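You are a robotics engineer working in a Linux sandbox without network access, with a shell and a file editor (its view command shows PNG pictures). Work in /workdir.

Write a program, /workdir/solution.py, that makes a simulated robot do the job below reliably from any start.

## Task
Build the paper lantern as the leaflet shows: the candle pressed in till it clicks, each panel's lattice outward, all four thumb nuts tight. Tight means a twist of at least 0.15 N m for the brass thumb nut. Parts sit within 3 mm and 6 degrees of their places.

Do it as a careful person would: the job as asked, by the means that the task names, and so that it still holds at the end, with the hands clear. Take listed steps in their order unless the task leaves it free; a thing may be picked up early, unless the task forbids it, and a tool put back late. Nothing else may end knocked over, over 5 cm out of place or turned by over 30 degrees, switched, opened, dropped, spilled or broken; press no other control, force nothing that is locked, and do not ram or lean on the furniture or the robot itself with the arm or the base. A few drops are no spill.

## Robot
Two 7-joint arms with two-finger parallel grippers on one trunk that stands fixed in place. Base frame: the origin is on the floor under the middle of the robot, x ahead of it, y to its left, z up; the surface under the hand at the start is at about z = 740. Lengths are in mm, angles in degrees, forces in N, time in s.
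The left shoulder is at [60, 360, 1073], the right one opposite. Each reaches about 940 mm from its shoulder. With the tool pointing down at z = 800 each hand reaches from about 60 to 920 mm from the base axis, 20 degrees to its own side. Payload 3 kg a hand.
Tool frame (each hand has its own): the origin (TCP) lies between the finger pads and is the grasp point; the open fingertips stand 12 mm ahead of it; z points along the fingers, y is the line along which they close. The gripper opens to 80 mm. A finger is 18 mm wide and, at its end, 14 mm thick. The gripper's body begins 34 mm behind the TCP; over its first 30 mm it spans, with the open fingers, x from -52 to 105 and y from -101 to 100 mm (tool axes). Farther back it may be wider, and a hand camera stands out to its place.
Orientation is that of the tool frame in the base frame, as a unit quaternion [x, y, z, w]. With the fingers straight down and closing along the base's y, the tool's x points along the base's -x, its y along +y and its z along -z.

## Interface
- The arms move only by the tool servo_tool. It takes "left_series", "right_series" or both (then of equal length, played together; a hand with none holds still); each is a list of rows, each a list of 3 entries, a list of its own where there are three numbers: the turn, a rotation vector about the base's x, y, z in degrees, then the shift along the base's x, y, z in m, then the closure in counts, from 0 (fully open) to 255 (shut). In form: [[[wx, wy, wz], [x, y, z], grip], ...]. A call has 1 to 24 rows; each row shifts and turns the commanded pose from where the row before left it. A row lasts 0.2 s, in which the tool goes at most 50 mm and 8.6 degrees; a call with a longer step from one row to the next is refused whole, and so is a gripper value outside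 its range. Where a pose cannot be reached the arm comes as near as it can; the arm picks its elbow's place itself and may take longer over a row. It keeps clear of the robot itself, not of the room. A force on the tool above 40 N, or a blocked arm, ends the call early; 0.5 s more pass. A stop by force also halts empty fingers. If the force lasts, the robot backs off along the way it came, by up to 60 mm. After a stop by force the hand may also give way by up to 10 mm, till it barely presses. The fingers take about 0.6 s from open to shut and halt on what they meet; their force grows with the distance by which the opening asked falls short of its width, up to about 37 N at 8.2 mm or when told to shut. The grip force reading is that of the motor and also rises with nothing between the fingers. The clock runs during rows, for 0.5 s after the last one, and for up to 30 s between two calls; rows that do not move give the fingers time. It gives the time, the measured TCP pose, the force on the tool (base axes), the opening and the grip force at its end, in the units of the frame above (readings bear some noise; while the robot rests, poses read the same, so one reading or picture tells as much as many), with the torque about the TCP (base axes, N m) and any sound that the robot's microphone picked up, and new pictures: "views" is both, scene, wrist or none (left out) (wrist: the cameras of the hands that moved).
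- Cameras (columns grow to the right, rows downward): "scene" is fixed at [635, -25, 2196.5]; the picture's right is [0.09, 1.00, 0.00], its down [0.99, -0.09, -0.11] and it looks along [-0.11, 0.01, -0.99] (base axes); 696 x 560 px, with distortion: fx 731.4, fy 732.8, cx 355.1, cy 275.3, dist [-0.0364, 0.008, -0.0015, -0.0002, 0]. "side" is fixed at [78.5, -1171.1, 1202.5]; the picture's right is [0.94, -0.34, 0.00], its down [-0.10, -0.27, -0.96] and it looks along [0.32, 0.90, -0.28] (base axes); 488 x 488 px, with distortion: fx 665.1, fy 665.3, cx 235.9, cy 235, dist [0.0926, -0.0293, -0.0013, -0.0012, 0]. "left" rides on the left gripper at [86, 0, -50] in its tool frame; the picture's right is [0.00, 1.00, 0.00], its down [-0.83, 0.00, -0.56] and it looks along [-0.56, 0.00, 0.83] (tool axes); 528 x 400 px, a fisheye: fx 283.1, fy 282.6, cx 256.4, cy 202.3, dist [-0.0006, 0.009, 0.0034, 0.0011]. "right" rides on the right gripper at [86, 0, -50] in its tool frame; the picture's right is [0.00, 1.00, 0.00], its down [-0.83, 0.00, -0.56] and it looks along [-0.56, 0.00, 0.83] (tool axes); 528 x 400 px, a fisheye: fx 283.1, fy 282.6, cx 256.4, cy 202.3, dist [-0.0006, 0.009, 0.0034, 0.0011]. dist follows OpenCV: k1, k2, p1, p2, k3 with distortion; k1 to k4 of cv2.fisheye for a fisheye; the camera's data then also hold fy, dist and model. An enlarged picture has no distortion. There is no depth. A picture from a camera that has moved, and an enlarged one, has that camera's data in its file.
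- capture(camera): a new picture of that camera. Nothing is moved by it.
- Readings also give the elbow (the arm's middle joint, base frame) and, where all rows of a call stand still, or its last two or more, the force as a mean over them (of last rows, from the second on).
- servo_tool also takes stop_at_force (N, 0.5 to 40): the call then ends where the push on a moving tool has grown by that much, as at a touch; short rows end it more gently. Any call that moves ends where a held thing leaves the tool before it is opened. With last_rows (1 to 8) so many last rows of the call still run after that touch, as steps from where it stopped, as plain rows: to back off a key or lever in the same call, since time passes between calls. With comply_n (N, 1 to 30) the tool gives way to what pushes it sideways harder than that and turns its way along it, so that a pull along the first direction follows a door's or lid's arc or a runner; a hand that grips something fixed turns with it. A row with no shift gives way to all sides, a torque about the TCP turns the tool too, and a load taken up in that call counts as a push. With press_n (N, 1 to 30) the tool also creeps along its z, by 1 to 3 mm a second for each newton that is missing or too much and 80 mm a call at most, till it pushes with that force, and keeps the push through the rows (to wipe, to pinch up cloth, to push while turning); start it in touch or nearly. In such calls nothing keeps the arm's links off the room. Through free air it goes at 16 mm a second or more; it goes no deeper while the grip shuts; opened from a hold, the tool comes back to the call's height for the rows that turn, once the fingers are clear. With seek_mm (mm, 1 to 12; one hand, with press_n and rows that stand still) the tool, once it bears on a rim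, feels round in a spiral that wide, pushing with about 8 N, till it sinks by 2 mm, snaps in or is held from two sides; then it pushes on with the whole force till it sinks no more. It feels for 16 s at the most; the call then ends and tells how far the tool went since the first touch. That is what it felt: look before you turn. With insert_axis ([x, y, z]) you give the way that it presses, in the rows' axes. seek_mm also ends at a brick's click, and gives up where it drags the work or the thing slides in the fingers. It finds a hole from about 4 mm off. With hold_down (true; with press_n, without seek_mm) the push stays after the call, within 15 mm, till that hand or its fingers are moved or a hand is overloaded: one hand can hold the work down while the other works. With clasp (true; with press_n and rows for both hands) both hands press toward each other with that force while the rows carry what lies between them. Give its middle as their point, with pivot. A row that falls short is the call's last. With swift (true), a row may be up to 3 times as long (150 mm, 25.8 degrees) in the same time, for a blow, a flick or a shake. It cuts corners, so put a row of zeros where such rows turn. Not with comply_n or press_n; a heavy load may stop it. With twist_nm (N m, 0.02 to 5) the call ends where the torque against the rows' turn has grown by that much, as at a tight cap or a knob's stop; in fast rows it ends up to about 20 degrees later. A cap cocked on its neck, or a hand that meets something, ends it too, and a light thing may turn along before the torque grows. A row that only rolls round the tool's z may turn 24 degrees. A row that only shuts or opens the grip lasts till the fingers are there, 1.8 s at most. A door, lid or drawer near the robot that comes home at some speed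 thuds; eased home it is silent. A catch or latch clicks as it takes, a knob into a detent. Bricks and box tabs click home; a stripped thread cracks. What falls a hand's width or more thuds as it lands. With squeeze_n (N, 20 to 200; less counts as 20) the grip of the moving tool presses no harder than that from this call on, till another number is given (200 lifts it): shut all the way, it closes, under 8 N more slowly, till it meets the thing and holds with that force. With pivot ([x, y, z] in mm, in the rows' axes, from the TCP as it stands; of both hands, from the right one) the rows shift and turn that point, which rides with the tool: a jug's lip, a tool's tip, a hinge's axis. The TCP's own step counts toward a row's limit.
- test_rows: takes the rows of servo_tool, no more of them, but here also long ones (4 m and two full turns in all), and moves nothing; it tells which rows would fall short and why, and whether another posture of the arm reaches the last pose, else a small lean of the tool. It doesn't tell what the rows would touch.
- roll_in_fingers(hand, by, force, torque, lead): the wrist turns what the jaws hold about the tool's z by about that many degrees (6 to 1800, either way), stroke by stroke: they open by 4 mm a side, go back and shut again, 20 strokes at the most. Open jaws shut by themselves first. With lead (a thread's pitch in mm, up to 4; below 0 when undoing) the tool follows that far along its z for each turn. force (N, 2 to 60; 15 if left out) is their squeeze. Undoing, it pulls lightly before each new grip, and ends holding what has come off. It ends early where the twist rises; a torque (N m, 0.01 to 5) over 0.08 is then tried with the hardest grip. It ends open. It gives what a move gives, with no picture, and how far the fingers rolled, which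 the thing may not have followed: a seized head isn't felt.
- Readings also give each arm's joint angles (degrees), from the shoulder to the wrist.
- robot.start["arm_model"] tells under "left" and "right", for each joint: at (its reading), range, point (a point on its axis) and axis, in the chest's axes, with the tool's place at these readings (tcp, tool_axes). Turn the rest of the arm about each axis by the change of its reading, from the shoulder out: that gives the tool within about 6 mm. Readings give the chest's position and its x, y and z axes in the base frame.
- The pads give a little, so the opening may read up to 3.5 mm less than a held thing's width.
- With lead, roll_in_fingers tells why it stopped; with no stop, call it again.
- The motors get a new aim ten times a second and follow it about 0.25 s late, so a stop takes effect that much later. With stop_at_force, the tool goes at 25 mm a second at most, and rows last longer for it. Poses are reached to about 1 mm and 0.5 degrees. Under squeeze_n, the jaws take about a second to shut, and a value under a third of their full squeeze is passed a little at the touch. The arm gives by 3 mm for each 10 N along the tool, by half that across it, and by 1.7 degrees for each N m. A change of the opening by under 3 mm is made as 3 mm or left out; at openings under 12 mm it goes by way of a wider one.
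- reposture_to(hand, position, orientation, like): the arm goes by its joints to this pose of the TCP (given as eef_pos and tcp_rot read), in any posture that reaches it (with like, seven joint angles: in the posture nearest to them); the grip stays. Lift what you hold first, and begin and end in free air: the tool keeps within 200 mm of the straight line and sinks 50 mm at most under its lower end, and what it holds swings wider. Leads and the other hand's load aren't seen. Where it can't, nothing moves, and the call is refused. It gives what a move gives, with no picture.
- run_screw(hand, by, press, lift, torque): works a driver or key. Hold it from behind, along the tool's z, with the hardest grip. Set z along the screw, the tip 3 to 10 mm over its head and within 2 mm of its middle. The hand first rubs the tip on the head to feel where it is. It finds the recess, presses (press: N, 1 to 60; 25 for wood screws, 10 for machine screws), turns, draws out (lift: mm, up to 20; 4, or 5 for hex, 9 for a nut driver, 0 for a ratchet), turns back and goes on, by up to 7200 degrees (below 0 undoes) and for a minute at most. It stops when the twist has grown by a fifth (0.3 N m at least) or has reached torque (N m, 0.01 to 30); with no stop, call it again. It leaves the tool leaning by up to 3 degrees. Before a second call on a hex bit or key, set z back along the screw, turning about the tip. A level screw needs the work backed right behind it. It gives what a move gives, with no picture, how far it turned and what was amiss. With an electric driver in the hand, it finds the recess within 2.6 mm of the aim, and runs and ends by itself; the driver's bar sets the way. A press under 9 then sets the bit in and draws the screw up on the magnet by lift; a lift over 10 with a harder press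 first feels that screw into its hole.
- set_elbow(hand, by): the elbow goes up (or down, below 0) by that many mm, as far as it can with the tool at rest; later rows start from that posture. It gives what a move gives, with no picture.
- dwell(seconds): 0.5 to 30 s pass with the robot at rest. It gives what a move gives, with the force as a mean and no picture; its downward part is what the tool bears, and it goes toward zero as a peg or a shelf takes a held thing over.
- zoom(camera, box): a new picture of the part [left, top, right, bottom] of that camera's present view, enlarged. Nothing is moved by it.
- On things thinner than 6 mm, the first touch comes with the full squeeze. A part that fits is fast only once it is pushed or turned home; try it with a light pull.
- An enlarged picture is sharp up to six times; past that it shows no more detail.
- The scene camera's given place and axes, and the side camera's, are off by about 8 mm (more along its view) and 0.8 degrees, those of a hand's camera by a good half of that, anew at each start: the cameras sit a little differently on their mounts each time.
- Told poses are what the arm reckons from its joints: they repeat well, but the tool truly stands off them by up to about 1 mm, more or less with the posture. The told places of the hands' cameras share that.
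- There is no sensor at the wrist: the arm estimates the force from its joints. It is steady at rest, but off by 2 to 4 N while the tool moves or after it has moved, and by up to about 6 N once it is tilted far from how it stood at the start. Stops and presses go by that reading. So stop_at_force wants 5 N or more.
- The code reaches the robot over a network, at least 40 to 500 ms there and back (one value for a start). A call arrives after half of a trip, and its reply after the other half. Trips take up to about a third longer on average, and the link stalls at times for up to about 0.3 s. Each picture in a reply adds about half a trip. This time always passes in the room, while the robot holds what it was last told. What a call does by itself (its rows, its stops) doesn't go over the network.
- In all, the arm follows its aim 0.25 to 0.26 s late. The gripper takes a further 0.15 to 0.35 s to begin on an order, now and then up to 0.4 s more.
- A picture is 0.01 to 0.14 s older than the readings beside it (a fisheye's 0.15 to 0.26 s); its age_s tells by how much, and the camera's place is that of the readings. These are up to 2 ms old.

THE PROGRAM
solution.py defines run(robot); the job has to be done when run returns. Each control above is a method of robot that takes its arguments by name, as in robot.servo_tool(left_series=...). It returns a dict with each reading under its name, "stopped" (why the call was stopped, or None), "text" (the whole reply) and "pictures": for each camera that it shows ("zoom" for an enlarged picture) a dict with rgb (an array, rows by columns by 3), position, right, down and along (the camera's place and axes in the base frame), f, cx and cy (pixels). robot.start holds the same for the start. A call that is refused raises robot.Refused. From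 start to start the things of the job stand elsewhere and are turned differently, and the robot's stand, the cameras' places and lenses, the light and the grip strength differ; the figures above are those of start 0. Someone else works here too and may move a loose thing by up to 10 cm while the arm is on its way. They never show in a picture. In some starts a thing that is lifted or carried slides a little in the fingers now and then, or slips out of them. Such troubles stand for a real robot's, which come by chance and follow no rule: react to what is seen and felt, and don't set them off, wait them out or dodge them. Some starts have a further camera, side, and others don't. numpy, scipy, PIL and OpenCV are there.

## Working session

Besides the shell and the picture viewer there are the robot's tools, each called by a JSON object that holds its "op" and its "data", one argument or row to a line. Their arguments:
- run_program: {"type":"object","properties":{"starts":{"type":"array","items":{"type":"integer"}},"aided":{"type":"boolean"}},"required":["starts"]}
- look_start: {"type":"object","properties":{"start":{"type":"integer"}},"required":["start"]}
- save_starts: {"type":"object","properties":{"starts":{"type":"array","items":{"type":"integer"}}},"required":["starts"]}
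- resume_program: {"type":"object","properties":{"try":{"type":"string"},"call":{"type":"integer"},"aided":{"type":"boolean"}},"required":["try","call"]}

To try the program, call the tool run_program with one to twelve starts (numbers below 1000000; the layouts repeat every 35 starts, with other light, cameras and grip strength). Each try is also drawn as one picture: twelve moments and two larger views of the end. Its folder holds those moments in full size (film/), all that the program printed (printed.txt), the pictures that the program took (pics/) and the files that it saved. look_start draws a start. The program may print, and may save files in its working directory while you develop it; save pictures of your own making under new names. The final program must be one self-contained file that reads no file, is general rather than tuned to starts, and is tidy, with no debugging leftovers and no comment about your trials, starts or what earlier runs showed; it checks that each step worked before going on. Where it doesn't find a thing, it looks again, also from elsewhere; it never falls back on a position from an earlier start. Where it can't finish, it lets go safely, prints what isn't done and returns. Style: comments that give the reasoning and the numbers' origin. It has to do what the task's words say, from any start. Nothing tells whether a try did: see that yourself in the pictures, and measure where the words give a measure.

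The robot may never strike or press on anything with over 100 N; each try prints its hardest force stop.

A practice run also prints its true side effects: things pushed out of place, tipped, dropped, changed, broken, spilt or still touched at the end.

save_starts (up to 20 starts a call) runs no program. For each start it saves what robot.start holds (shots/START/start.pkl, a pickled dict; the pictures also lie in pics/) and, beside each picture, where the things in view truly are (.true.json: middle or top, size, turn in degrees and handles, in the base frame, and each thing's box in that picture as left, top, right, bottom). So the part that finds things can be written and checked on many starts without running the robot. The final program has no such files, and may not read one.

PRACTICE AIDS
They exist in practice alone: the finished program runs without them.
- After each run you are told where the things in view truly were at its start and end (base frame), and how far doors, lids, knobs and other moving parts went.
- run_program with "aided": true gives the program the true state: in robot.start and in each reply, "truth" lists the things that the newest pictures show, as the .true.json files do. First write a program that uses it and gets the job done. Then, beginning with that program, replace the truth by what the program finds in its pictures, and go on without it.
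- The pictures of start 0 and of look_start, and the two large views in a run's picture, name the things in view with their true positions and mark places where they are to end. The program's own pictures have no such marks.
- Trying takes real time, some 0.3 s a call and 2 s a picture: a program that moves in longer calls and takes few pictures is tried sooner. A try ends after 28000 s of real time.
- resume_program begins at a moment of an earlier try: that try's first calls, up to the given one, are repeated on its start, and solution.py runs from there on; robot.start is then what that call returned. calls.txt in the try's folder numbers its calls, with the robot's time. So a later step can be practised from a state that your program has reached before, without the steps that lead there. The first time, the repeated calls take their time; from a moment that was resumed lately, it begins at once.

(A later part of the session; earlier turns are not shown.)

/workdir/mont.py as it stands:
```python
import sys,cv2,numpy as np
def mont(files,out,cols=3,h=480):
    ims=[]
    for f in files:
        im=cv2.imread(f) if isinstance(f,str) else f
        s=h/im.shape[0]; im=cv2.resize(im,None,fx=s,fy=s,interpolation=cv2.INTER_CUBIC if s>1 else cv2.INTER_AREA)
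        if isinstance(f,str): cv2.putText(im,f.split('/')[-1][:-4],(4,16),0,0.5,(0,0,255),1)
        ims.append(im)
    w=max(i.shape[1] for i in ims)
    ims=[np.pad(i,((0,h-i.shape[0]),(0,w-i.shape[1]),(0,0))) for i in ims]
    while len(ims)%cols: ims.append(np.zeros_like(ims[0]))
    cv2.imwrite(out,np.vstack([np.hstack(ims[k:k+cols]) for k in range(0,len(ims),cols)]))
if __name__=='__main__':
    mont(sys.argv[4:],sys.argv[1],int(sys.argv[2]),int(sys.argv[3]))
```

```bash
cd /workdir; awk '$1>=165' runs/034_start47/log.txt | cut -c1-220 | head -50; echo; awk '$1>=455' runs/034_start31/log.txt | cut -c1-220 | head -50
```

```text
 165    301       steer 2 miss [ 0.1  -0.31 -0.61] lag [1.23 0.58 0.16] q7 -47.0 -91 stretch 442
 166    303       touch stopped in row 6 (  F [0.0, 0.7, 1.0] T [-0.05, -0.17, 0.13] o 20.0
 166    303       sink_to right (464.2 -22.7 888.1|-49.6 0.4 -179.9) 6 => 4.21
 166    303     lower => True
 166    303   > release  right post(463.1 -20.5 769.2|-139.9 0.2 -0.2) seat(463.5 -21.8 770.0|-139.7 0.0 0.0)
 169    306   fit 1 post:0.99 base:1.00 | base(0.3 0.8 -0.9|0.1 0.0 0.0) post(-0.7 -1.0 -0.9|-0.2 0.1 0.2) 
 169    306   groove_turn  post(463.4 -20.7 770.0|-139.9 0.1 0.2)  => 0.00
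 169    306   confirm  right post(463.4 -20.7 770.0|-139.9 0.1 0.2) seat(463.1 -21.0 770.0|-139.6 0.0 0.0) => None
 170    308 > fit_post 
 171    308   plan     => right post(782.8 -312.6 768.0|-2.3 -0.2 -0.2) grip(0.0 0.0 122.0|180.0 0.0 180.0)c0.0 seat(540.9 -112.5 770.0|130.4 0.0 0.0)
 174    314   fit 1 post:0.99 post stand:0.97 post:0.96 | post stand(-0.5 0.3 -0.1|-0.1 0.0 0.0) post(-0.9 0.5 -0.1|0.2 0.0 -0.0) post(-0.5 0.2 -0.1|-0.3 0.1 -0.1) 
 174    314   groove_turn  post(782.2 -312.0 768.0|-2.9 0.1 -0.1)  => 90.00
 175    314   plan     => right post(782.2 -312.0 768.0|87.1 0.1 0.1) grip(0.0 0.0 122.0|90.0 0.0 180.0)c0.0 seat(540.9 -112.5 770.0|130.4 0.0 0.0)
 176    316   > grasp  right post(782.2 -312.0 768.0|87.1 0.1 0.1) grip(0.0 0.0 122.0|90.0 0.0 180.0)c0.0
 177    318     steer 1 miss [-0.29  0.39 -0.8 ] lag [ 0.66  1.18 -0.5 ] q7 32.1 7 stretch 639
 179    321     shut 20.0 32.7
 179    321   grasp => [0. 0. 1.]
 181    322   fit 1 post:0.65 | post(-0.8 0.1 -1.2|0.0 0.4 -0.2) f181_1
 181    322   fit 1 post:0.69 | post(-0.7 1.1 -4.7|0.0 0.3 0.6) f181_2
 181    322   gauge_load  right post(783.2 -313.0 791.8|87.2 0.3 -0.4) => True
 181    322   > put  right post(783.2 -313.0 791.8|87.2 0.3 -0.4) seat(540.9 -112.5 770.0|130.4 0.0 0.0)
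 181    322     > lower  right post(783.2 -313.0 791.8|87.2 0.3 -0.4) seat(540.9 -112.5 770.0|130.4 0.0 0.0) 0 0
 183    327       fit 1 post:0.05 base:1.00 post:0.80 candle:0.48 | base(0.2 0.5 0.4|0.0 0.0 0.0) post(0.2 -0.4 -0.0|-0.0 -0.1 -0.2) f183_3
 183    327       line_up  right post(540.2 -113.8 793.6|130.6 -0.4 0.1) seat(540.7 -111.9 770.0|130.4 0.0 0.0) => False True
 185    329       fit 1 post:0.06 | post(0.4 -1.0 -0.2|-0.0 -0.1 -0.3) f185_4
 185    329       fit 1 post:0.17 | post(1.1 -8.3 -1.1|-0.1 -0.0 -10.5) f185_5
 185    329       gauge_load  right post(540.8 -114.3 793.5|130.6 -0.0 -0.0) => False
 185    329       !! lower the post is not seen in the fingers
 185    329     !! put the post has slipped from the fingers
 185    329 > look_for_dropped  right post(540.8 -114.3 793.5|130.6 -0.0 -0.0)
 189    334   fit 1 post:0.00 | post stand(-0.0 0.0 0.0|0.0 0.0 0.0) post(0.0 0.0 0.0|0.0 0.0 0.0) post(-0.0 0.0 0.0|-0.0 0.0 0.0) f189_6
 191    338   fit 2 post:0.00 | post stand(-0.0 0.0 0.0|0.0 0.0 0.0) post(0.0 0.0 0.0|0.0 0.0 0.0) post(-0.0 0.0 0.0|-0.0 0.0 0.0) f191_7
 193    343   fit 3 post:0.03 | post stand(4.3 5.8 0.0|3.3 0.0 0.0) post(6.1 4.1 0.0|3.3 0.0 -0.0) post(7.6 -6.0 0.0|3.3 0.2 0.1) f193_8
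 194    348 end base(456.1 -105.1 740.0|40.4 0.0 0.0)
 194    348 end post stand(753.6 -280.5 740.0|-2.7 0.0 0.0)
 194    348 end post(721.9 -308.9 768.0|-2.4 0.0 -0.0)
 194    348 end post(463.1 -20.2 770.0|-139.9 0.1 0.2)
 194    348 end post(449.5 -189.6 770.0|40.4 -0.0 -0.1)
 194    348 end panel stand(612.9 108.0 740.0|-108.9 0.0 0.0)
 194    348 end panel(554.9 123.9 748.0|-108.4 0.0 -2.3)
 194    348 end panel(594.3 114.0 748.0|-108.9 0.0 -0.8)
 194    348 end panel(631.6 100.7 748.0|-109.0 0.0 1.5)
 194    348 end panel(669.9 88.2 748.0|-109.1 0.0 -0.8)
 194    348 end frame(551.2 324.4 740.0|35.9 0.0 0.0)
 194    348 end candle(456.3 -104.3 772.5|40.4 0.6 -0.0)
 194    348 end nut(638.6 -383.4 740.0|-5.6 0.0 0.0)
 194    348 end nut(683.1 -445.5 740.0|-7.2 0.0 0.0)
 194    348 end nut(544.1 -269.7 740.0|2.7 0.0 0.0)
 194    348 end nut(595.0 -222.8 740.0|-4.1 0.0 0.0)
 194    348 mount (-1.5 -4.1 3.1|-0.3 -0.1 0.1)

 461   1110     shut 22.8 29.7
 471   1120     twist  right => 0.06
 472   1134     roll the twist at the wrist rose to the torque asked for 39.0 2 [434.2, 217.8, 929.4] F [-2.2, 0.1, -1.2] T [-0.03, -0.34, 0.02] None
 479   1142     shut 22.8 30.0
 486   1149     STOP stopped in row 1 (right hand): the held thing left the tool; the commanded pose is now the measured one heard None
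 489   1152     twist  right => 0.04
 490   1156     roll the jaws are shut, and hold nothing 0.0 0 [436.6, 214.2, 929.9] F [-0.6, 1.5, -2.0] T [-0.17, -0.08, -0.05] None
 490   1156     !! tighten the nut has left its stud
 490   1156   > look_for_dropped  right nut(431.4 219.9 914.0|90.7 0.0 0.0)
 494   1162     fit 1 nut:0.00 | nut(0.0 0.0 0.0|0.0 0.0 0.0) f494_0
 494   1162     search nut(445.9 292.8 740.0|-7.2 0.0 0.0) 0.46
 494   1162 Traceback (most recent call last):
  File "solution.py", line 1904, in fit_nut
    self.tighten(arm)
    ~~~~~~~~~~~~^^^^^
  File "solution.py", line 2044, in g
    try: r=f(*a,**k)
           ~^^^^^^^^
  File "solution.py", line 1919, in tighten
    raise Lost("the nut has left its stud")
<run_path>.Lost: the nut has left its stud
During handling of the above exception, another exception occurred:
Traceback (most recent call last):
  File "solution.py", line 2094, in run
    try: _run(Spy(robot))
         ~~~~^^^^^^^^^^^^
  File "solution.py", line 2006, in run
    lantern.build()
    ~~~~~~~~~~~~~^^
  File "solution.py", line 1943, in build
    self.attempt(step, lambda: self.count(kind) == count, 3 * count + 5)
    ~~~~~~~~~~~~^^^^^^^^^^^^^^^^^^^^^^^^^^^^^^^^^^^^^^^^^^^^^^^^^^^^^^^^
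  File "solution.py", line 2114, in attempt
    return _attempt(s,st,done,tries)
  File "solution.py", line 1952, in attempt
    step()
    ~~~~^^
  File "solution.py", line 2113, in st
    step()
    ~~~~^^
  File "solution.py", line 2044, in g
    try: r=f(*a,**k)
           ~^^^^^^^^
  File "solution.py", line 1906, in fit_nut
    self.look_for_dropped(arm, nut)
    ~~~~~~~~~~~~~~~~~~~~~^^^^^^^^^^
  File "solution.py", line 2102, in lfd
    dump(s,f"state{ST['calls']}.pkl"); return _lfd(s,arm,thing)
                                              ~~~~^^^^^^^^^^^^^
  File "solution.py", line 2044, in g
```

```bash
cd /workdir; awk '$1>=40' runs/034_start53/log.txt | grep -v -E '^ *42 .*(fit|search) ' | cut -c1-200 | head -130
```

```text
  42     76 > make_way 
  42     76 > place_base 
  42     76   choose_work_spot   => (430.0 155.0 740.0|-29.0 0.0 0.0)
  45     99   plan     => left base(711.6 142.8 740.0|4.3 0.0 0.0) grip(0.0 0.0 42.5|135.0 0.0 180.0)c0.0 seat(430.0 155.0 740.0|-29.0 0.0 0.0)
  48    105   fit 1 base:1.00 | base(-0.1 -0.8 -0.3|0.0 0.0 0.0) 
  48    105   > grasp  left base(711.6 142.1 740.0|4.3 0.0 0.0) grip(0.0 0.0 42.5|135.0 0.0 180.0)c0.0
  49    109     steer 1 miss [ 0.1  -0.15 -0.3 ] lag [0.27 2.23 0.53] q7 3.3 -22 stretch 602
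  50    109     fit 1 base:0.94 | base(0.0 0.3 -0.2|0.0 0.0 0.0) 
  52    112     shut 43.2 41.5
  52    112   grasp => [0. 0. 1.]
  54    114   fit 1 base:0.92 | base(-0.2 0.1 -0.9|-0.0 -0.2 -0.1) 
  54    114   gauge_load  left base(711.0 142.7 763.6|4.4 -0.1 -0.2) => True
  54    114   > put  left base(711.0 142.7 763.6|4.4 -0.1 -0.2) seat(430.0 155.0 740.0|-29.0 0.0 0.0)
  54    114     > lower  left base(711.0 142.7 763.6|4.4 -0.1 -0.2) seat(430.0 155.0 740.0|-29.0 0.0 0.0) 0 0
  56    119       steer 1 miss [-0.57  0.31  0.07] lag [-0.41  1.89  0.83] q7 -3.4 -45 stretch 340
  57    121       touch stopped in row 6 ( stopped in row 6 (left hand): the force on the tool passed its limit at 40 N (the readings are from after the stop); the commanded pose is now the measured o
  57    121       sink_to left (430.1 154.8 778.0|106.0 -0.2 -180.0) 6 => 4.53
  57    121     lower => True
  57    121   > release  left base(430.3 154.9 739.5|-28.9 0.1 -0.0) seat(430.0 155.0 740.0|-29.0 0.0 0.0)
  60    125   fit 1 base:0.95 | base(0.3 -0.6 -0.4|0.1 0.0 0.0) 
  60    125   > calibrate  left
  70    142     fit 5 base:0.97 | base(-0.1 -0.5 0.0|-0.2 0.0 0.0) camera(0.4 -0.1 0.0|0.2 -0.1 -0.0) 
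  70    142     fit 1 fingertips:1.00 | camera(0.1 0.0 -0.1|-0.0 0.0 -0.0) 
  70    142     fit 5 base:0.97 | base(0.0 0.0 0.0|-0.0 0.0 0.0) camera(0.0 0.0 -0.0|-0.0 -0.0 0.0) 
  70    142     fit 1 fingertips:1.00 | camera(0.0 -0.0 0.0|0.0 0.0 0.0) 
  72    150   > calibrate  right
  82    169     fit 5 base:0.97 | base(-0.2 1.0 0.0|0.1 0.0 0.0) camera(0.2 -0.1 0.0|0.1 -0.1 -0.0) 
  82    169     fit 1 fingertips:1.00 | camera(0.0 -0.0 0.0|0.0 0.0 -0.0) 
  82    169     fit 5 base:0.97 | base(0.0 -0.0 0.0|-0.0 0.0 0.0) camera(0.0 -0.0 0.0|-0.0 -0.0 -0.0) 
  82    169     fit 1 fingertips:1.00 | camera(0.0 0.0 -0.0|-0.0 0.0 0.0) 
  82    169   > move_aside  
  85    184     plan     => left nut(530.2 68.2 740.0|-8.1 0.0 0.0) grip(0.0 0.0 16.0|135.0 0.0 180.0)c0.0 seat(370.0 -80.0 740.0|-31.1 0.0 0.0)
  88    191     fit 1 nut:1.00 | nut(0.8 1.7 -0.3|5.1 0.0 0.0) 
  89    191     plan     => left nut(531.2 69.9 740.0|-3.0 0.0 0.0) grip(0.0 0.0 16.0|120.0 0.0 180.0)c0.0 seat(370.0 -80.0 740.0|-26.2 0.0 0.0)
  92    208     fit 1 nut:1.00 | nut(-0.6 0.1 -0.2|-2.4 0.0 0.0) 
  92    208     > grasp  left nut(530.6 70.0 740.0|-5.4 0.0 0.0) grip(0.0 0.0 16.0|120.0 0.0 180.0)c0.0
  95    213       steer 3 miss [ 0.14 -0.   -0.7 ] lag [0.16 1.88 0.76] q7 -63.3 -34 stretch 472
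  97    216       shut 22.9 40.7
  97    216     grasp => [0. 0. 1.]
  99    217     fit 1 nut:1.00 | nut(0.4 -0.6 -1.1|0.0 0.0 -0.0) 
  99    217     gauge_load  left nut(530.6 69.4 763.9|-5.4 0.0 0.2) => True
  99    217     > put  left nut(530.6 69.4 763.9|-5.4 0.0 0.2) seat(370.0 -80.0 740.0|-26.2 0.0 0.0)
  99    217       > lower  left nut(530.6 69.4 763.9|-5.4 0.0 0.2) seat(370.0 -80.0 740.0|-26.2 0.0 0.0) 0 0
 100    220         STOP stopped in row 9 (left hand): the held thing left the tool; the commanded pose is now the measured one heard None
 100    220         !! lower the left arm was stopped on its way: stopped in row 9 (left hand): the held thing left the tool; the commanded pose is now the measured one
 100    220       !! put the nut has slipped from the fingers
 100    220 > look_for_dropped  left nut(370.4 -80.7 776.9|-26.2 -0.3 0.0)
 103    226   !! look_for_dropped the left arm fell short of its goal
 103    226 > fit_candle 
 104    230   > look_over  right candle(885.0 -174.2 758.0|52.0 90.0 0.0)  
 107    237     fit 1 candle:0.95 | candle(0.7 -0.1 2.0|-0.0 0.0 0.1) 
 107    237     wick_turn  candle(886.3 -172.7 758.0|51.8 90.0 0.0)  => 180
 107    237   look_over => 180
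 107    237   !! plan no grip takes the candle to its place
 107    237   > move_aside  
 107    237     !! plan no grip takes the candle to its place
 108    237     plan     => right candle(920.3 -129.5 758.0|-128.2 90.0 0.0) grip(-0.9 -0.0 45.0|-0.0 -60.0 180.0)c5.9 seat(722.3 -287.0 758.0|-173.7 90.0 0.0)
 112    247     fit 1 candle:1.00 | candle(0.0 -0.5 0.9|-0.0 0.0 -0.0) 
 112    247     > grasp  right candle(919.3 -129.9 758.0|-128.2 90.0 0.0) grip(-0.9 -0.0 45.0|-0.0 -60.0 180.0)c5.9
 117    253       steer 5 miss [ 0.3  -0.59 -0.29] lag [-2.95 -0.21  1.66] q7 -69.8 -39 stretch 705
 119    257       shut 35.1 24.2
 119    257     grasp => [0. 0. 1.]
 121    258     fit 1 candle:0.88 | candle(0.1 -0.1 -1.2|-0.0 0.1 0.0) 
 121    258     gauge_load  right candle(920.1 -129.2 782.1|-166.1 89.6 -37.8) => True
 121    258     > put  right candle(920.1 -129.2 782.1|-166.1 89.6 -37.8) seat(722.3 -287.0 758.0|-173.7 90.0 0.0)
 121    258       > lower  right candle(920.1 -129.2 782.1|-166.1 89.6 -37.8) seat(722.3 -287.0 758.0|-173.7 90.0 0.0) 0 0
 123    263         steer 1 miss [ 0.55 -0.53  0.13] lag [-2.7  -0.27  2.2 ] q7 -75.2 0 stretch 462
 124    265         touch stopped in row 7 (  F [-0.3, -1.1, 2.2] T [0.22, 0.05, 0.11] o 35.1
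 124    265         sink_to right (676.1 -292.2 754.1|-173.7 29.9 -180.0) 6 => 4.90
 124    265       lower => True
 124    265     > release  right candle(722.3 -286.2 757.6|150.6 89.5 -35.5) seat(722.3 -287.0 758.0|-173.7 90.0 0.0)
 127    271 > fit_candle 
 127    271   > look_over  right candle(722.3 -287.0 758.0|-173.7 90.0 0.0)  
 129    273     fit 1 candle:0.95 | candle(0.6 0.2 0.8|-0.0 0.0 0.3) 
 129    273     wick_turn  candle(721.5 -287.3 758.0|-174.0 90.0 0.0)  => 0
 129    273   look_over => 0
 130    273   test_rows right hand would fall short: row 9 (row 9: joint 3, 6 at its end (1 is at the shoulder); short by 12.0 mm and 0.0 degrees; another posture of the arm reaches the last pose)
 131    273   plan     => right candle(721.5 -287.3 758.0|-174.0 90.0 0.0) grip(-1.0 0.0 35.0|180.0 45.0 180.0)c0.0 seat(430.0 154.9 772.5|151.0 0.0 0.0)
 135    284   fit 1 candle:0.99 | candle(-0.1 1.5 1.0|-0.0 0.0 0.1) 
 135    284   > grasp  right candle(720.7 -288.9 758.0|-174.1 90.0 0.0) grip(-1.0 0.0 35.0|180.0 45.0 180.0)c0.0
 136    286     steer 1 miss [ -0.38   0.23 -45.96] lag [ -0.95   1.9  -45.57] q7 -161.5 -180 stretch 469
 138    289     shut 0.9 0.1
 139    291     !! grasp the fingers closed to 49.6 mm, not on the candle
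 140    294 > fit_candle 
 140    294   > look_over  right candle(720.7 -288.9 758.0|-174.1 90.0 0.0)  
 143    302     fit 1 candle:0.91 | candle(0.8 -0.8 -0.8|0.0 0.0 -0.1) 
 143    302     wick_turn  candle(721.5 -288.0 758.0|-174.0 90.0 0.0)  => 0
 143    302   look_over => 0
 144    302   test_rows right hand would fall short: row 9 (row 9: joint 3, 6 at its end (1 is at the shoulder); short by 13.0 mm and 1.0 degrees; another posture of the arm reaches the last pose)
 145    302   plan     => right candle(721.5 -288.0 758.0|-174.0 90.0 0.0) grip(-1.0 0.0 35.0|180.0 45.0 180.0)c0.0 seat(430.0 154.9 772.5|151.0 0.0 0.0)
 149    313   fit 1 candle:0.99 | candle(-0.2 1.3 0.9|-0.0 0.0 0.1) 
 149    313   > grasp  right candle(720.7 -289.4 758.0|-174.1 90.0 0.0) grip(-1.0 0.0 35.0|180.0 45.0 180.0)c0.0
 155    320     steer 6 miss [ -0.4   -0.12 -41.26] lag [  3.48  -0.23 -55.98] q7 -160.6 -180 stretch 479
 157    324     shut 0.0 0.0
 158    325     !! grasp the fingers closed to 49.6 mm, not on the candle
 159    329 > fit_candle 
 159    329   > look_over  right candle(720.7 -289.4 758.0|-174.1 90.0 0.0)  
 162    336     fit 1 candle:0.95 | candle(0.8 -1.7 -0.7|0.0 0.0 -0.1) 
 162    336     wick_turn  candle(721.3 -287.7 758.0|-174.0 90.0 0.0)  => 0
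 162    336   look_over => 0
 163    336   test_rows right hand would fall short: row 9 (row 9: joint 3, 6 at its end (1 is at the shoulder); short by 17.0 mm and 0.0 degrees; another posture of the arm reaches the last pose)
 164    336   plan     => right candle(721.3 -287.7 758.0|-174.0 90.0 0.0) grip(-1.0 0.0 35.0|180.0 45.0 180.0)c0.0 seat(430.0 154.9 772.5|151.0 0.0 0.0)
 168    348   fit 1 candle:0.98 | candle(0.2 1.8 0.6|-0.0 0.0 0.1) 
 168    348   > grasp  right candle(720.9 -289.5 758.0|-174.2 90.0 0.0) grip(-1.0 0.0 35.0|180.0 45.0 180.0)c0.0
 169    349     steer 1 miss [ -0.26  -0.07 -47.96] lag [  0.96   1.83 -50.79] q7 -161.4 -180 stretch 472
 171    353     shut 0.0 31.3
 172    354     !! grasp the fingers closed to 50.2 mm, not on the candle
 175    365 end base(430.0 154.9 740.0|-29.0 0.0 0.0)
 175    365 end post stand(759.1 -57.9 740.0|3.5 0.0 0.0)
 175    365 end post(731.1 -89.5 768.0|2.9 -0.2 0.1)
 175    365 end post(791.2 -85.9 768.0|2.8 -0.4 0.1)
 175    365 end post(787.5 -26.0 768.0|3.0 -0.2 0.1)
 175    365 end post(727.4 -29.7 768.0|4.5 -0.1 0.1)
 175    365 end panel stand(683.7 367.7 740.0|-112.6 0.0 0.0)
 175    365 end panel(627.7 389.8 748.0|-112.3 0.0 1.3)
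 175    365 end panel(666.0 375.7 748.0|-113.4 0.0 -1.4)
 175    365 end panel(702.5 360.4 748.0|-113.7 0.0 1.7)
 175    365 end panel(739.7 344.9 748.0|-113.9 0.0 -1.0)
 175    365 end frame(629.6 616.4 740.0|27.1 0.0 0.0)
 175    365 end candle(720.9 -289.5 758.0|-174.2 90.0 0.0)
 175    365 end nut(532.1 -35.5 740.0|5.1 0.0 0.0)
 175    365 end nut(370.4 -80.7 776.9|-26.2 -0.3 0.0)
 175    365 end nut(651.9 -60.0 740.0|5.0 0.0 0.0)
 175    365 end nut(832.8 -149.5 740.0|0.6 0.0 0.0)
 175    365 mount (1.9 -1.1 -1.6|0.4 -0.5 -0.1)
 175    365 mount (-4.1 -0.1 -9.1|0.4 -0.0 -0.6)
```

```bash
cd /workdir; awk '$1>=400 && $1<=490 && $2+0>0' runs/034_start31/log.txt | cut -c1-220 | head -70
```

```text
 402    684       steer 6 miss [ 0.45 -0.17 -0.09] lag [ 0.43 -1.72  1.  ] q7 2.7 -17 stretch 509
 403    686       touch stopped in row 5 (  F [-1.4, -0.7, -1.4] T [0.11, -0.14, 0.08] o 22.8
 403    686       sink_to right (477.8 57.3 929.2|-118.4 0.0 -180.0) 6 => 9.79
 403    686     lower => True
 403    686   > tighten  right
 404    735     roll None 720.0 6 [477.3, 57.1, 938.6] F [0.6, 0.2, -2.6] T [0.01, 0.01, 0.11] None
 405    736     sink_to right (0.0 0.0 930.0|0.0 0.0 0.0) 6 => -0.50
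 406    786     roll None 720.0 6 [476.7, 55.7, 927.8] F [-1.6, 0.5, -1.9] T [-0.03, -0.26, 0.03] None
 407    838     roll None 720.0 6 [475.6, 56.1, 927.1] F [0.2, 1.2, 0.2] T [0.04, 0.02, 0.02] None
 408    867     roll the twist at the wrist rose to the torque asked for 257.0 4 [476.9, 54.4, 927.2] F [-1.5, 0.3, -2.4] T [-0.01, -0.04, 0.1] None
 415    875     shut 22.8 30.0
 425    884     twist  right => 0.12
 425    884   > release  right nut(476.9 56.4 914.0|-28.4 0.0 0.0) seat(476.9 56.4 914.0|-28.4 0.0 0.0)
 428    887   fit 1 nut:0.96 frame:1.00 | base(0.7 1.1 -0.9|-1.2 0.0 0.0) nut(-0.5 -0.3 -0.9|-1.2 0.0 0.0) 
 428    887   confirm  right nut(476.3 56.4 914.0|-29.6 0.0 0.0) seat(476.3 56.5 914.0|-29.6 0.0 0.0) => None
 428    887 > fit_nut 
 429    887   plan     => right nut(741.5 -179.0 740.0|-5.9 0.0 0.0) grip(0.0 0.0 18.5|-135.0 0.0 -180.0)c0.1 seat(431.3 220.2 914.0|90.4 0.0 0.0)
 432    896   fit 1 nut:1.00 | nut(0.9 -1.0 -0.6|-1.3 0.0 0.0) 
 432    896   > grasp  right nut(742.3 -180.1 740.0|-7.2 0.0 0.0) grip(0.0 0.0 18.5|-135.0 0.0 -180.0)c0.1
 433    898     steer 1 miss [-0.4   0.15 -0.4 ] lag [ 0.56 -0.58  0.01] q7 -19.5 -23 stretch 624
 435    901     shut 23.1 29.9
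 435    901   grasp => [0. 0. 1.]
 437    902   fit 1 nut:0.97 | nut(0.5 0.5 -1.3|0.0 0.0 -0.0) 
 437    902   gauge_load  right nut(742.7 -179.6 763.5|-7.2 0.1 0.0) => True
 437    902   > put  right nut(742.7 -179.6 763.5|-7.2 0.1 0.0) seat(431.3 220.2 914.0|90.4 0.0 0.0)
 437    902     > lower  right nut(742.7 -179.6 763.5|-7.2 0.1 0.0) seat(431.3 220.2 914.0|90.4 0.0 0.0) 0 0
 442    915       fit 2 nut:1.00 post:0.93 frame:0.90 | base(0.6 0.2 -1.3|0.3 0.0 0.0) post(0.3 0.2 -1.3|0.3 0.1 0.1) frame(0.8 0.7 -1.3|0.1 0.0 0.0) nut(-0.1 -0.1 0.1|0.0 0.0 0.0) 
 442    915       fit 2 stud:1.00 | stud(1.1 -0.7 0.0|0.0 0.0 0.0) 
 442    915       line_up  right nut(430.8 221.2 929.4|90.2 0.0 -0.0) seat(431.4 219.9 914.0|90.7 0.0 0.0) => True True
 447    921       steer 5 miss [ 0.19 -0.01 -0.63] lag [ 0.21 -1.04 -0.15] q7 -66.5 -78 stretch 605
 448    923       touch stopped in row 5 (  F [-1.2, -1.8, -1.6] T [0.2, -0.16, 0.11] o 23.1
 448    923       sink_to right (431.6 219.2 928.5|-44.3 0.0 180.0) 6 => 9.73
 448    923     lower => True
 448    923   > tighten  right
 449    964     roll None 720.0 5 [431.7, 219.1, 936.7] F [-1.3, 0.7, -2.5] T [-0.04, -0.03, 0.02] None
 450    965     sink_to right (0.0 0.0 930.0|0.0 0.0 0.0) 6 => -0.60
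 451   1016     roll None 720.0 5 [430.1, 218.7, 927.8] F [-1.7, -0.6, -2.5] T [0.15, -0.16, -0.11] None
 452   1068     roll None 720.0 5 [430.2, 217.5, 926.5] F [-0.6, -1.6, -1.1] T [0.12, -0.13, 0.02] None
 453   1101     roll the twist at the wrist rose to the torque asked for 70.0 2 [433.6, 217.6, 932.9] F [-1.6, -0.6, 0.8] T [0.05, -0.11, 0.04] None
 454   1102     sink_to right (0.0 0.0 930.0|0.0 0.0 0.0) 6 => 0.30
 461   1110     shut 22.8 29.7
 471   1120     twist  right => 0.06
 472   1134     roll the twist at the wrist rose to the torque asked for 39.0 2 [434.2, 217.8, 929.4] F [-2.2, 0.1, -1.2] T [-0.03, -0.34, 0.02] None
 479   1142     shut 22.8 30.0
 486   1149     STOP stopped in row 1 (right hand): the held thing left the tool; the commanded pose is now the measured one heard None
 489   1152     twist  right => 0.04
 490   1156     roll the jaws are shut, and hold nothing 0.0 0 [436.6, 214.2, 929.9] F [-0.6, 1.5, -2.0] T [-0.17, -0.08, -0.05] None
 490   1156     !! tighten the nut has left its stud
 490   1156   > look_for_dropped  right nut(431.4 219.9 914.0|90.7 0.0 0.0)
```

```bash
cd /workdir; for s in 38 22; do echo == $s; awk '/fit_candle/{p=1} p' runs/034_start$s/log.txt | cut -c1-240 | head -48; done
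```

```text
== 38
 115    217 > fit_candle 
 116    223   > look_over  right candle(711.8 -419.5 758.0|5.3 90.0 0.0)  
 118    226     fit 1 candle:1.00 | candle(0.9 0.5 0.0|-0.0 0.0 0.4) 
 118    226     wick_turn  candle(711.8 -418.9 758.0|4.9 90.0 0.0)  => None
 120    230     fit 1 candle:1.00 | candle(1.1 -0.0 -0.9|-0.0 0.0 0.1) 
 120    230     wick_turn  candle(710.9 -419.0 758.0|4.7 90.0 0.0)  => 180
 120    230   look_over => 180
 121    230   plan     => right candle(765.7 -414.5 758.0|-175.3 90.0 0.0) grip(-1.0 0.0 35.0|180.0 45.0 180.0)c0.0 seat(446.0 50.6 772.5|-129.1 0.0 0.0)
 125    239   fit 1 candle:0.99 | candle(0.2 0.5 -0.6|-0.0 0.0 -0.2) 
 125    239   > grasp  right candle(766.4 -414.9 758.0|-175.1 90.0 0.0) grip(-1.0 0.0 35.0|180.0 45.0 180.0)c0.0
 127    242     steer 2 miss [ 0.19  0.02 -0.36] lag [-1.15  0.67  0.63] q7 -107.7 -190 stretch 508
 129    245     shut 35.8 23.0
 129    245   grasp => [0. 0. 1.]
 131    247   fit 1 candle:1.00 | candle(-0.1 0.0 -0.1|0.0 -0.2 0.1) 
 131    247   gauge_load  right candle(766.2 -414.7 782.4|-149.0 89.8 26.3) => True
 131    247   > put  right candle(766.2 -414.7 782.4|-149.0 89.8 26.3) seat(446.0 50.6 772.5|-129.1 0.0 0.0)
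 131    247     > lower  right candle(766.2 -414.7 782.4|-149.0 89.8 26.3) seat(446.0 50.6 772.5|-129.1 0.0 0.0) 0 0
 134    256       fit 1 candle:0.68 base:0.88 | base(0.0 -1.7 -1.3|0.1 0.0 0.0) candle(-2.9 -0.7 -1.1|-0.0 4.4 -1.1) f134_6
 134    256       line_up  right candle(449.4 53.5 792.4|-129.0 4.7 -1.2) seat(445.0 49.2 772.5|-129.1 0.0 0.0) => True True
 136    258       steer 2 miss [0.03 0.34 0.54] lag [-1.02  0.82  1.81] q7 -160.3 -184 stretch 662
 137    260       touch stopped in row 6 (  F [0.8, -1.8, 3.2] T [0.25, 0.2, -0.08] o 35.8
 137    260       sink_to right (445.4 49.7 803.2|49.7 49.2 178.5) 6 => 10.36
 138    261       touch stopped in row 3 (  F [1.1, -1.6, 1.4] T [0.14, 0.2, -0.05] o 35.8
 138    261       sink_to right (445.4 49.7 803.2|49.7 49.2 178.5) 10 => 10.16
 138    261     lower => True
 138    261   > release  right candle(446.0 49.3 777.7|-129.0 0.4 -0.2) seat(445.0 49.2 772.5|-129.1 0.0 0.0)
 142    273   > press_candle  left candle(445.0 49.2 772.5|-129.1 0.0 0.0)
 145    279     fit 1 candle:0.22 base:0.67 | base(0.5 0.4 -0.8|0.2 0.0 0.0) candle(3.9 -0.3 -0.8|0.2 0.0 -0.1) f145_7
 145    279     > find_again  left base(445.0 49.2 740.0|-39.1 0.0 0.0)
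 147    282       search base(444.1 47.9 740.0|-37.4 0.0 0.0) 0.64
 147    282       fit 1 base:0.94 candle:0.11 | base(-0.8 0.9 -0.3|-1.3 0.0 0.0) 
 147    282     !! press_candle the candle is not seen in its cup
 147    282 > fit_candle 
 147    282   > press_candle  left candle(444.1 49.0 772.5|-128.7 0.0 0.0)
 150    286     fit 1 candle:0.23 base:0.73 | base(1.1 1.2 -0.8|-0.0 0.0 0.0) candle(2.9 0.0 -0.8|-0.0 0.1 0.1) f150_8
 150    286     > find_again  left base(444.1 49.0 740.0|-38.7 0.0 0.0)
 152    288       search base(444.7 50.0 740.0|-38.7 0.0 0.0) 0.53
 152    288       fit 1 base:0.82 candle:0.11 | base(-0.1 -0.5 -0.2|-0.2 0.0 0.0) 
 152    288     !! press_candle the candle is not seen in its cup
 152    288 > fit_candle 
 152    288   > press_candle  left candle(444.3 49.7 772.5|-129.0 0.0 0.0)
 155    292     fit 1 candle:0.24 base:0.65 | base(1.4 0.8 -0.6|0.2 0.0 0.0) candle(3.3 0.2 -0.6|0.2 0.2 0.3) f155_9
 155    292     > find_again  left base(444.3 49.7 740.0|-39.0 0.0 0.0)
 157    295       search base(444.7 50.0 740.0|-39.0 0.0 0.0) 0.56
 157    295       fit 1 base:0.84 candle:0.12 | base(0.1 -0.5 -0.2|0.1 0.0 0.0) 
 157    295     !! press_candle the candle is not seen in its cup
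 157    295 > fit_candle 
 157    295   > press_candle  left candle(444.5 49.5 772.5|-128.9 0.0 0.0)
== 22
  82    159 > fit_candle 
  82    159   > look_over  right candle(650.2 -26.9 758.0|57.0 90.0 0.0)  
  85    166     fit 1 candle:1.00 | candle(0.4 -3.1 0.5|0.0 0.0 -0.2) 
  85    166     wick_turn  candle(653.1 -28.2 758.0|57.2 90.0 0.0)  => 0
  85    166   look_over => 0
  85    166   !! plan no grip takes the candle to its place
  85    166   > move_aside  
  86    166     plan     => right candle(653.1 -28.2 758.0|57.2 90.0 0.0) grip(-1.0 0.0 27.5|0.0 90.0 0.0)c0.0 seat(577.5 -374.2 758.0|-1.6 90.0 0.0)
  89    171     fit 1 candle:1.00 | candle(0.4 1.1 0.4|0.0 0.0 -0.1) 
  89    171     > grasp  right candle(652.4 -27.2 758.0|57.2 90.0 0.0) grip(-1.0 0.0 27.5|0.0 90.0 0.0)c0.0
  90    173       steer 1 miss [-0.48  0.31 -0.36] lag [-1.41  0.35  0.27] q7 -13.4 -27 stretch 621
  92    176       shut 35.1 22.6
  92    176     grasp => [0. 0. 1.]
  94    178     fit 1 candle:1.00 | candle(0.5 -0.1 1.2|0.0 -0.3 0.2) 
  94    178     gauge_load  right candle(652.9 -26.7 782.8|18.2 89.7 -39.0) => True
  94    178     > put  right candle(652.9 -26.7 782.8|18.2 89.7 -39.0) seat(577.5 -374.2 758.0|-1.6 90.0 0.0)
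  94    178       > lower  right candle(652.9 -26.7 782.8|18.2 89.7 -39.0) seat(577.5 -374.2 758.0|-1.6 90.0 0.0) 0 0
  96    184         steer 1 miss [0.18 0.26 0.15] lag [-1.45 -0.38  1.34] q7 8.5 0 stretch 463
  97    186         touch stopped in row 6 (  F [-0.6, -0.6, 0.8] T [0.14, -0.05, 0.02] o 35.1
  97    186         sink_to right (604.5 -374.7 753.7|178.7 -0.3 -180.0) 6 => 4.43
  97    186       lower => True
  97    186     > release  right candle(576.8 -374.5 757.4|-96.4 89.7 -95.0) seat(577.5 -374.2 758.0|-1.6 90.0 0.0)
 100    192 > fit_candle 
 100    192   > look_over  right candle(577.5 -374.2 758.0|-1.6 90.0 0.0)  
 102    194     fit 1 candle:0.97 | candle(0.5 -1.7 -1.5|0.0 0.0 -0.5) 
 102    194     wick_turn  candle(576.0 -375.9 758.0|-1.1 90.0 0.0)  => 0
 102    194   look_over => 0
 103    194   plan     => right candle(576.0 -375.9 758.0|-1.1 90.0 0.0) grip(-1.0 0.0 35.0|180.0 45.0 180.0)c0.0 seat(424.1 -20.7 772.5|44.5 0.0 0.0)
 106    199   fit 1 candle:0.96 | candle(0.4 1.4 -0.0|-0.0 0.0 0.1) 
 106    199   > grasp  right candle(576.0 -374.6 758.0|-1.2 90.0 0.0) grip(-1.0 0.0 35.0|180.0 45.0 180.0)c0.0
 107    201     steer 1 miss [-0.22 -0.3  -0.46] lag [-1.    0.44 -0.36] q7 4.6 0 stretch 640
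 109    204     shut 35.7 23.6
 109    204   grasp => [0. 0. 1.]
 111    206   fit 1 candle:1.00 | candle(-0.1 -0.1 0.5|0.0 -1.2 -0.1) 
 111    206   gauge_load  right candle(576.4 -375.1 782.3|1.9 88.7 3.0) => True
 111    206   > put  right candle(576.4 -375.1 782.3|1.9 88.7 3.0) seat(424.1 -20.7 772.5|44.5 0.0 0.0)
 111    206     > lower  right candle(576.4 -375.1 782.3|1.9 88.7 3.0) seat(424.1 -20.7 772.5|44.5 0.0 0.0) 0 0
 113    213       fit 1 candle:0.88 base:0.89 | base(1.2 0.6 -1.0|-0.6 0.0 0.0) candle(-0.1 0.0 0.0|0.0 0.3 0.0) 
 113    213       line_up  right candle(423.3 -22.2 793.8|44.4 0.4 0.2) seat(425.4 -21.2 772.5|44.0 0.0 0.0) => True True
 116    216       steer 3 miss [ 0.27 -0.11 -0.38] lag [ 0.06  0.71 -0.08] q7 -96.4 -1 stretch 330
 117    218       STOP stopped in row 6 (right hand): the force on the tool changed by as much as was asked; the commanded pose now lies on the row's line, as far along as the tool got heard snap
 117    218       sink_to right (424.9 -21.5 801.5|-136.0 44.1 180.0) 6 => 4.68
 117    218     lower => True
 117    218   > release  right candle(425.7 -20.6 772.2|44.0 -0.3 -0.1) seat(425.4 -21.2 772.5|44.0 0.0 0.0)
 119    221   > press_candle  right candle(425.4 -21.2 772.5|44.0 0.0 0.0)
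 122    227     fit 1 candle:1.00 base:0.89 | base(-0.9 0.4 -1.2|0.7 0.0 0.0) candle(0.1 1.1 -1.2|0.7 0.2 0.0) 
 123    228     steer 1 miss [-0.44  0.05 -0.3 ] lag [ 0.12  0.75 -0.36] q7 -40.8 0 stretch 412
 124    230     touch stopped in row 4 (  F [0.0, -1.3, 0.9] T [0.05, -0.04, -0.05] o 9.6
```

```bash
cd /workdir; python3 mont.py m.png 4 450 runs/034_start38/f134_6.jpg runs/034_start38/f145_7.jpg runs/034_start38/f150_8.jpg $(ls runs/034_start38/pics/*.png | tail -2 | head -1); grep -n -i candle runs/034_start38/calls.txt | head; awk '$1>=135 && $1<=146' runs/034_start38/log.txt | cut -c1-300; sed -n 136,146p runs/034_start38/calls.txt | cut -c1-250
```

```text
 136    258       steer 2 miss [0.03 0.34 0.54] lag [-1.02  0.82  1.81] q7 -160.3 -184 stretch 662
 137    260       touch stopped in row 6 (  F [0.8, -1.8, 3.2] T [0.25, 0.2, -0.08] o 35.8
 137    260       sink_to right (445.4 49.7 803.2|49.7 49.2 178.5) 6 => 10.36
 138    261       touch stopped in row 3 (  F [1.1, -1.6, 1.4] T [0.14, 0.2, -0.05] o 35.8
 138    261       sink_to right (445.4 49.7 803.2|49.7 49.2 178.5) 10 => 10.16
 138    261     lower => True
 138    261   > release  right candle(446.0 49.3 777.7|-129.0 0.4 -0.2) seat(445.0 49.2 772.5|-129.1 0.0 0.0)
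 142    273   > press_candle  left candle(445.0 49.2 772.5|-129.1 0.0 0.0)
 145    279     fit 1 candle:0.22 base:0.67 | base(0.5 0.4 -0.8|0.2 0.0 0.0) candle(3.9 -0.3 -0.8|0.2 0.0 -0.1) f145_7
 145    279     > find_again  left base(445.0 49.2 740.0|-39.1 0.0 0.0)
136 258.1 s servo_tool
137 259.9 s servo_tool
138 261.0 s servo_tool
139 262.2 s servo_tool
140 264.0 s servo_tool
141 269.4 s servo_tool
142 273.0 s servo_tool
143 274.2 s servo_tool
144 279.0 s servo_tool
145 279.1 s zoom
146 281.9 s servo_tool
```

View /workdir/m.png

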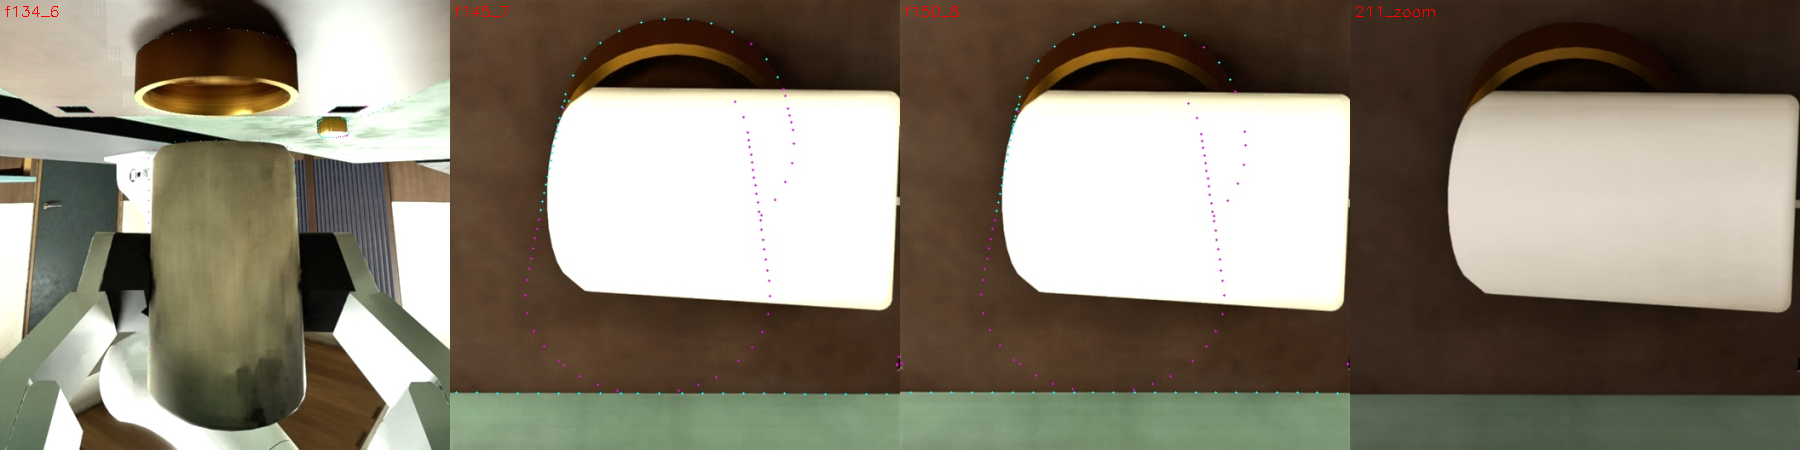

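```bash
cd /workdir; for d in runs/029_start* runs/034_start*; do echo -n "${d#runs/}: "; awk '/> lower .* candle.*seat.*772.5/{p=1} /fit_post/{p=0} p' $d/log.txt | grep -E "sink_to|heard snap|fit 1 candle" | head -9 | sed -E 's/.*sink_to [a-z]+ \([^)]*\) /s/; s/.*heard snap.*/SNAP/; s/.*fit 1 candle:([0-9.]+).*candle\(([^)]*)\).*/[\1 \2]/' | tr '\n' ' '; echo; done
```

```text
029_start10: [0.62 -0.5 -0.0 -0.4|-0.0 0.6 0.0] s6 => 4.79 [1.00 2.8 -1.0 0.2|0.3 -0.3 -0.1] s12 => 17.30 SNAP s20 => 15.90 
029_start11: [0.54 -0.0 0.0 0.6|-0.0 -0.5 0.1] [0.63 0.4 0.0 0.3|-0.0 -2.5 0.3] [0.53 -2.0 -0.3 0.7|-0.0 -2.6 0.3] [0.54 -0.2 0.0 0.5|-0.0 0.7 -0.1] [0.68 0.0 0.0 0.1|-0.0 -0.2 0.0] [0.68 0.0 0.0 0.1|-0.0 -0.3 0.0] [0.62 0.1 -0.0 0.0|-0.0 -1.2 0.1] s6 => 11.66 s10 => 6.16 
029_start12: 
029_start13: [0.57 0.2 0.0 0.5|0.0 -1.9 0.4] s6 => 6.22 [1.00 -1.2 0.0 0.4|0.3 0.2 -0.3] s12 => 17.20 SNAP s20 => 15.90 
029_start14: 
029_start15: [0.78 -0.3 -0.0 -0.0|-0.0 0.2 0.1] s6 => 5.69 [0.97 0.5 -0.4 0.4|-0.1 -0.5 0.2] s12 => 16.60 SNAP s20 => 15.70 
029_start17: [0.30 0.0 0.1 0.0|-0.0 -0.4 0.1] [0.39 0.1 0.1 0.0|-0.0 -0.3 0.1] [0.14 -19.1 0.3 2.3|0.0 5.1 0.2] [0.29 -0.2 0.0 -0.1|-0.0 0.1 -0.0] [0.24 -1.5 -0.3 -0.2|-0.0 1.5 -0.4] [0.15 0.1 -0.1 1.2|0.0 -9.8 0.0] [0.21 -0.1 -0.1 -0.6|-0.0 -1.0 -0.2] [0.39 -0.2 -0.0 -0.3|-0.0 -0.3 -0.1] [0.38 0.8 0.2 0.2|0.0 -1.0 0.2] 
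029_start18: 
029_start3: [0.58 1.0 0.2 -0.6|-0.0 -2.7 0.5] s6 => 4.92 [0.98 -0.7 0.7 1.1|-0.3 -0.1 -0.5] s12 => 17.60 SNAP s20 => 16.60 
029_start9: [0.66 -0.9 -0.2 0.4|-0.0 -1.1 -0.1] s6 => 6.07 [1.00 -0.3 0.3 1.0|0.0 0.2 0.4] s12 => 16.90 SNAP s20 => 16.10 
034_start19: [0.41 0.1 -0.1 -0.2|-0.0 -0.5 -0.1] s6 => 5.38 [1.00 -0.6 1.1 1.3|2.7 -0.1 0.2] s12 => 17.20 SNAP s20 => 16.20 
034_start21: [0.67 -1.4 -0.3 0.0|0.0 0.5 -0.1] s6 => 5.33 [1.00 0.3 1.0 -0.2|-0.2 0.3 2.0] s12 => 16.74 SNAP s20 => 15.84 
034_start22: [0.88 -0.1 0.0 0.0|0.0 0.3 0.0] SNAP s6 => 4.68 [1.00 0.1 1.1 -1.2|0.7 0.2 0.0] s12 => 16.00 s20 => 16.00 s28 => 16.00 s36 => 15.90 [1.00 -0.7 -0.5 -0.7|-0.0 0.4 0.0] 
034_start25: 
034_start28: [0.86 0.1 0.1 0.3|-0.0 -1.1 0.2] s6 => 5.61 [1.00 -1.4 -0.1 0.3|0.0 1.4 -0.0] s12 => 17.22 SNAP s20 => 16.12 
034_start31: [0.68 0.6 0.1 -0.2|-0.0 -0.2 0.1] s6 => 5.52 [1.00 0.7 0.4 -1.0|0.6 -2.5 -0.2] s12 => 16.95 SNAP s20 => 15.75 
034_start38: [0.68 -2.9 -0.7 -1.1|-0.0 4.4 -1.1] s6 => 10.36 s10 => 10.16 [0.22 3.9 -0.3 -0.8|0.2 0.0 -0.1] [0.23 2.9 0.0 -0.8|-0.0 0.1 0.1] [0.24 3.3 0.2 -0.6|0.2 0.2 0.3] [0.18 3.6 0.1 -0.7|0.1 0.2 0.0] [0.22 3.5 0.1 -0.5|0.1 0.2 0.3] [0.23 3.3 0.0 -0.5|0.0 0.2 0.3] 
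034_start47: [0.51 -0.5 -0.2 0.9|0.0 -3.6 -1.5] s6 => 4.97 [0.98 0.0 0.1 0.4|0.3 0.6 -0.0] s12 => 17.20 SNAP s20 => 16.50 
034_start49: [0.72 -1.3 0.3 0.3|0.0 -0.4 -0.0] s6 => 13.29 s10 => 12.99 [0.67 2.4 -0.2 0.1|0.0 -2.2 -0.2] s6 => 5.95 [1.00 -1.5 -0.4 -0.0|0.0 1.9 -0.2] SNAP s12 => 16.53 
034_start51: [0.58 -0.2 -0.0 0.0|0.0 -0.3 -0.1] s6 => 5.45 [0.90 -0.3 -0.9 -0.0|-0.1 -1.1 -2.2] SNAP s12 => 16.55 
034_start53: 
034_start69: [0.84 0.6 -0.1 0.1|-0.0 -0.8 -0.1] s6 => 5.81 [1.00 0.7 -0.1 0.3|-0.2 -0.1 1.8] s12 => 17.33 SNAP s20 => 16.03 
```

```bash
cd /workdir; for d in runs/029_start* runs/034_start*; do awk -v d=${d#runs/} '/> tighten/{printf "\n%s ", d; p=1} p&&/ roll /{match($0,/\[[^]]*\]/); s=substr($0,RSTART+1,RLENGTH-2); split(s,a,", "); if(!x0){x0=a[1];y0=a[2]}; printf "%s(%.1f %.1f %.0f) ", ($4=="None"?"":"STOP" $(NF-16)), a[1]-x0,a[2]-y0,a[3]} p&&/twist  /{printf "tw%s ", $NF} /> release|!! /{p=0;x0=0}' $d/log.txt; done | cut -c1-220
```

```text
029_start10 (0.0 0.0 933) (-0.5 0.5 928) (0.2 -1.4 926) STOPtorque(0.5 -1.1 927) tw0.16 
029_start10 (0.0 0.0 933) (-0.1 1.2 928) (0.4 0.1 927) STOPtorque(0.1 0.0 927) tw0.13 
029_start10 (0.0 0.0 932) (0.5 0.0 928) (0.7 -0.1 927) (1.0 -0.5 927) tw0.26 
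029_start10 (0.0 0.0 934) (-0.3 -0.6 928) (-0.9 -0.1 927) STOPtorque(0.8 0.9 927) tw0.23 
029_start11 STOPshut(0.0 0.0 934) 
029_start13 (0.0 0.0 933) (-0.2 -0.7 929) (-0.6 -0.6 928) STOPtorque(-0.4 -1.6 927) tw0.19 
029_start13 (0.0 0.0 934) (0.3 0.2 928) STOPtorque(1.4 0.6 928) tw0.25 
029_start13 (0.0 0.0 938) (-0.5 0.5 927) (-1.5 -0.3 927) STOPtorque(0.1 0.0 927) tw0.10 
029_start13 (0.0 0.0 932) (0.4 0.5 928) (-0.3 -0.5 928) (0.9 -2.3 928) tw0.19 
029_start15 (0.0 0.0 935) (0.8 0.0 928) (0.8 0.4 928) STOPtorque(0.6 1.5 927) tw0.28 
029_start15 (0.0 0.0 932) (-0.6 -1.0 928) (-0.5 -1.6 927) STOPtorque(-1.7 0.5 926) tw0.21 
029_start3 (0.0 0.0 935) (-1.4 0.5 928) (-1.8 0.7 927) STOPtorque(-2.8 1.1 927) tw0.40 
029_start3 (0.0 0.0 935) (-1.3 -0.2 929) (-1.6 -0.5 927) STOPtorque(-2.1 -1.0 927) tw0.24 
029_start3 (0.0 0.0 933) (0.3 -0.2 928) (0.4 -0.2 927) STOPtorque(0.2 -0.4 927) tw0.28 
029_start9 (0.0 0.0 934) (0.8 2.2 928) (0.6 2.6 927) STOPtorque(-0.5 2.4 927) tw0.23 
034_start19 STOPshut(0.0 0.0 937) 
034_start21 (0.0 0.0 938) (0.5 0.4 928) (1.3 0.5 927) STOPtorque(1.7 1.0 926) tw0.21 
034_start21 (0.0 0.0 939) (0.6 0.8 928) (1.4 1.0 927) (1.1 1.9 928) tw0.05 (1.1 1.1 928) tw0.25 
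034_start21 (0.0 0.0 937) (-1.0 -0.2 929) (-1.6 0.8 928) (-0.8 0.7 927) tw0.17 
034_start21 (0.0 0.0 937) (-0.9 -0.2 929) (-0.8 0.0 928) (-0.2 -0.5 928) tw0.04 STOPtorque(-0.2 0.1 927) tw0.27 
034_start31 (0.0 0.0 939) (-0.6 -1.4 928) (-1.7 -1.0 927) STOPtorque(-0.4 -2.7 927) tw0.12 
034_start31 (0.0 0.0 937) (-1.6 -0.4 928) (-1.5 -1.6 926) STOPtorque(1.9 -1.5 933) tw0.06 STOPtorque(2.5 -1.3 929) tw0.04 STOPand(4.9 -4.9 930) 
034_start51 (0.0 0.0 938) (0.9 -0.5 929) (2.2 0.1 927) STOPtorque(1.9 0.9 928) tw0.21 
034_start51 (0.0 0.0 938) (-1.4 -0.5 929) (-2.5 -0.9 927) STOPtorque(-2.6 -1.2 927) tw0.22 
034_start51 (0.0 0.0 937) (0.9 0.3 928) (2.1 0.7 928) STOPtorque(1.3 1.2 928) tw0.16 
034_start51 (0.0 0.0 935) (-0.5 0.7 928) (-1.1 0.6 927) STOPtorque(-0.6 0.7 927) tw0.13 
034_start69 (0.0 0.0 937) (0.2 0.1 930) (-0.8 0.1 928) STOPtorque(-0.6 -0.4 928) tw0.23 
034_start69 (0.0 0.0 937) (0.8 -0.7 928) STOPtorque(1.0 -0.7 927) tw0.28 
034_start69 (0.0 0.0 938) (-0.1 -0.2 929) (0.4 0.0 927) STOPtorque(1.1 0.3 927) tw0.19 
034_start69 STOPshut(0.0 0.0 938) 
```

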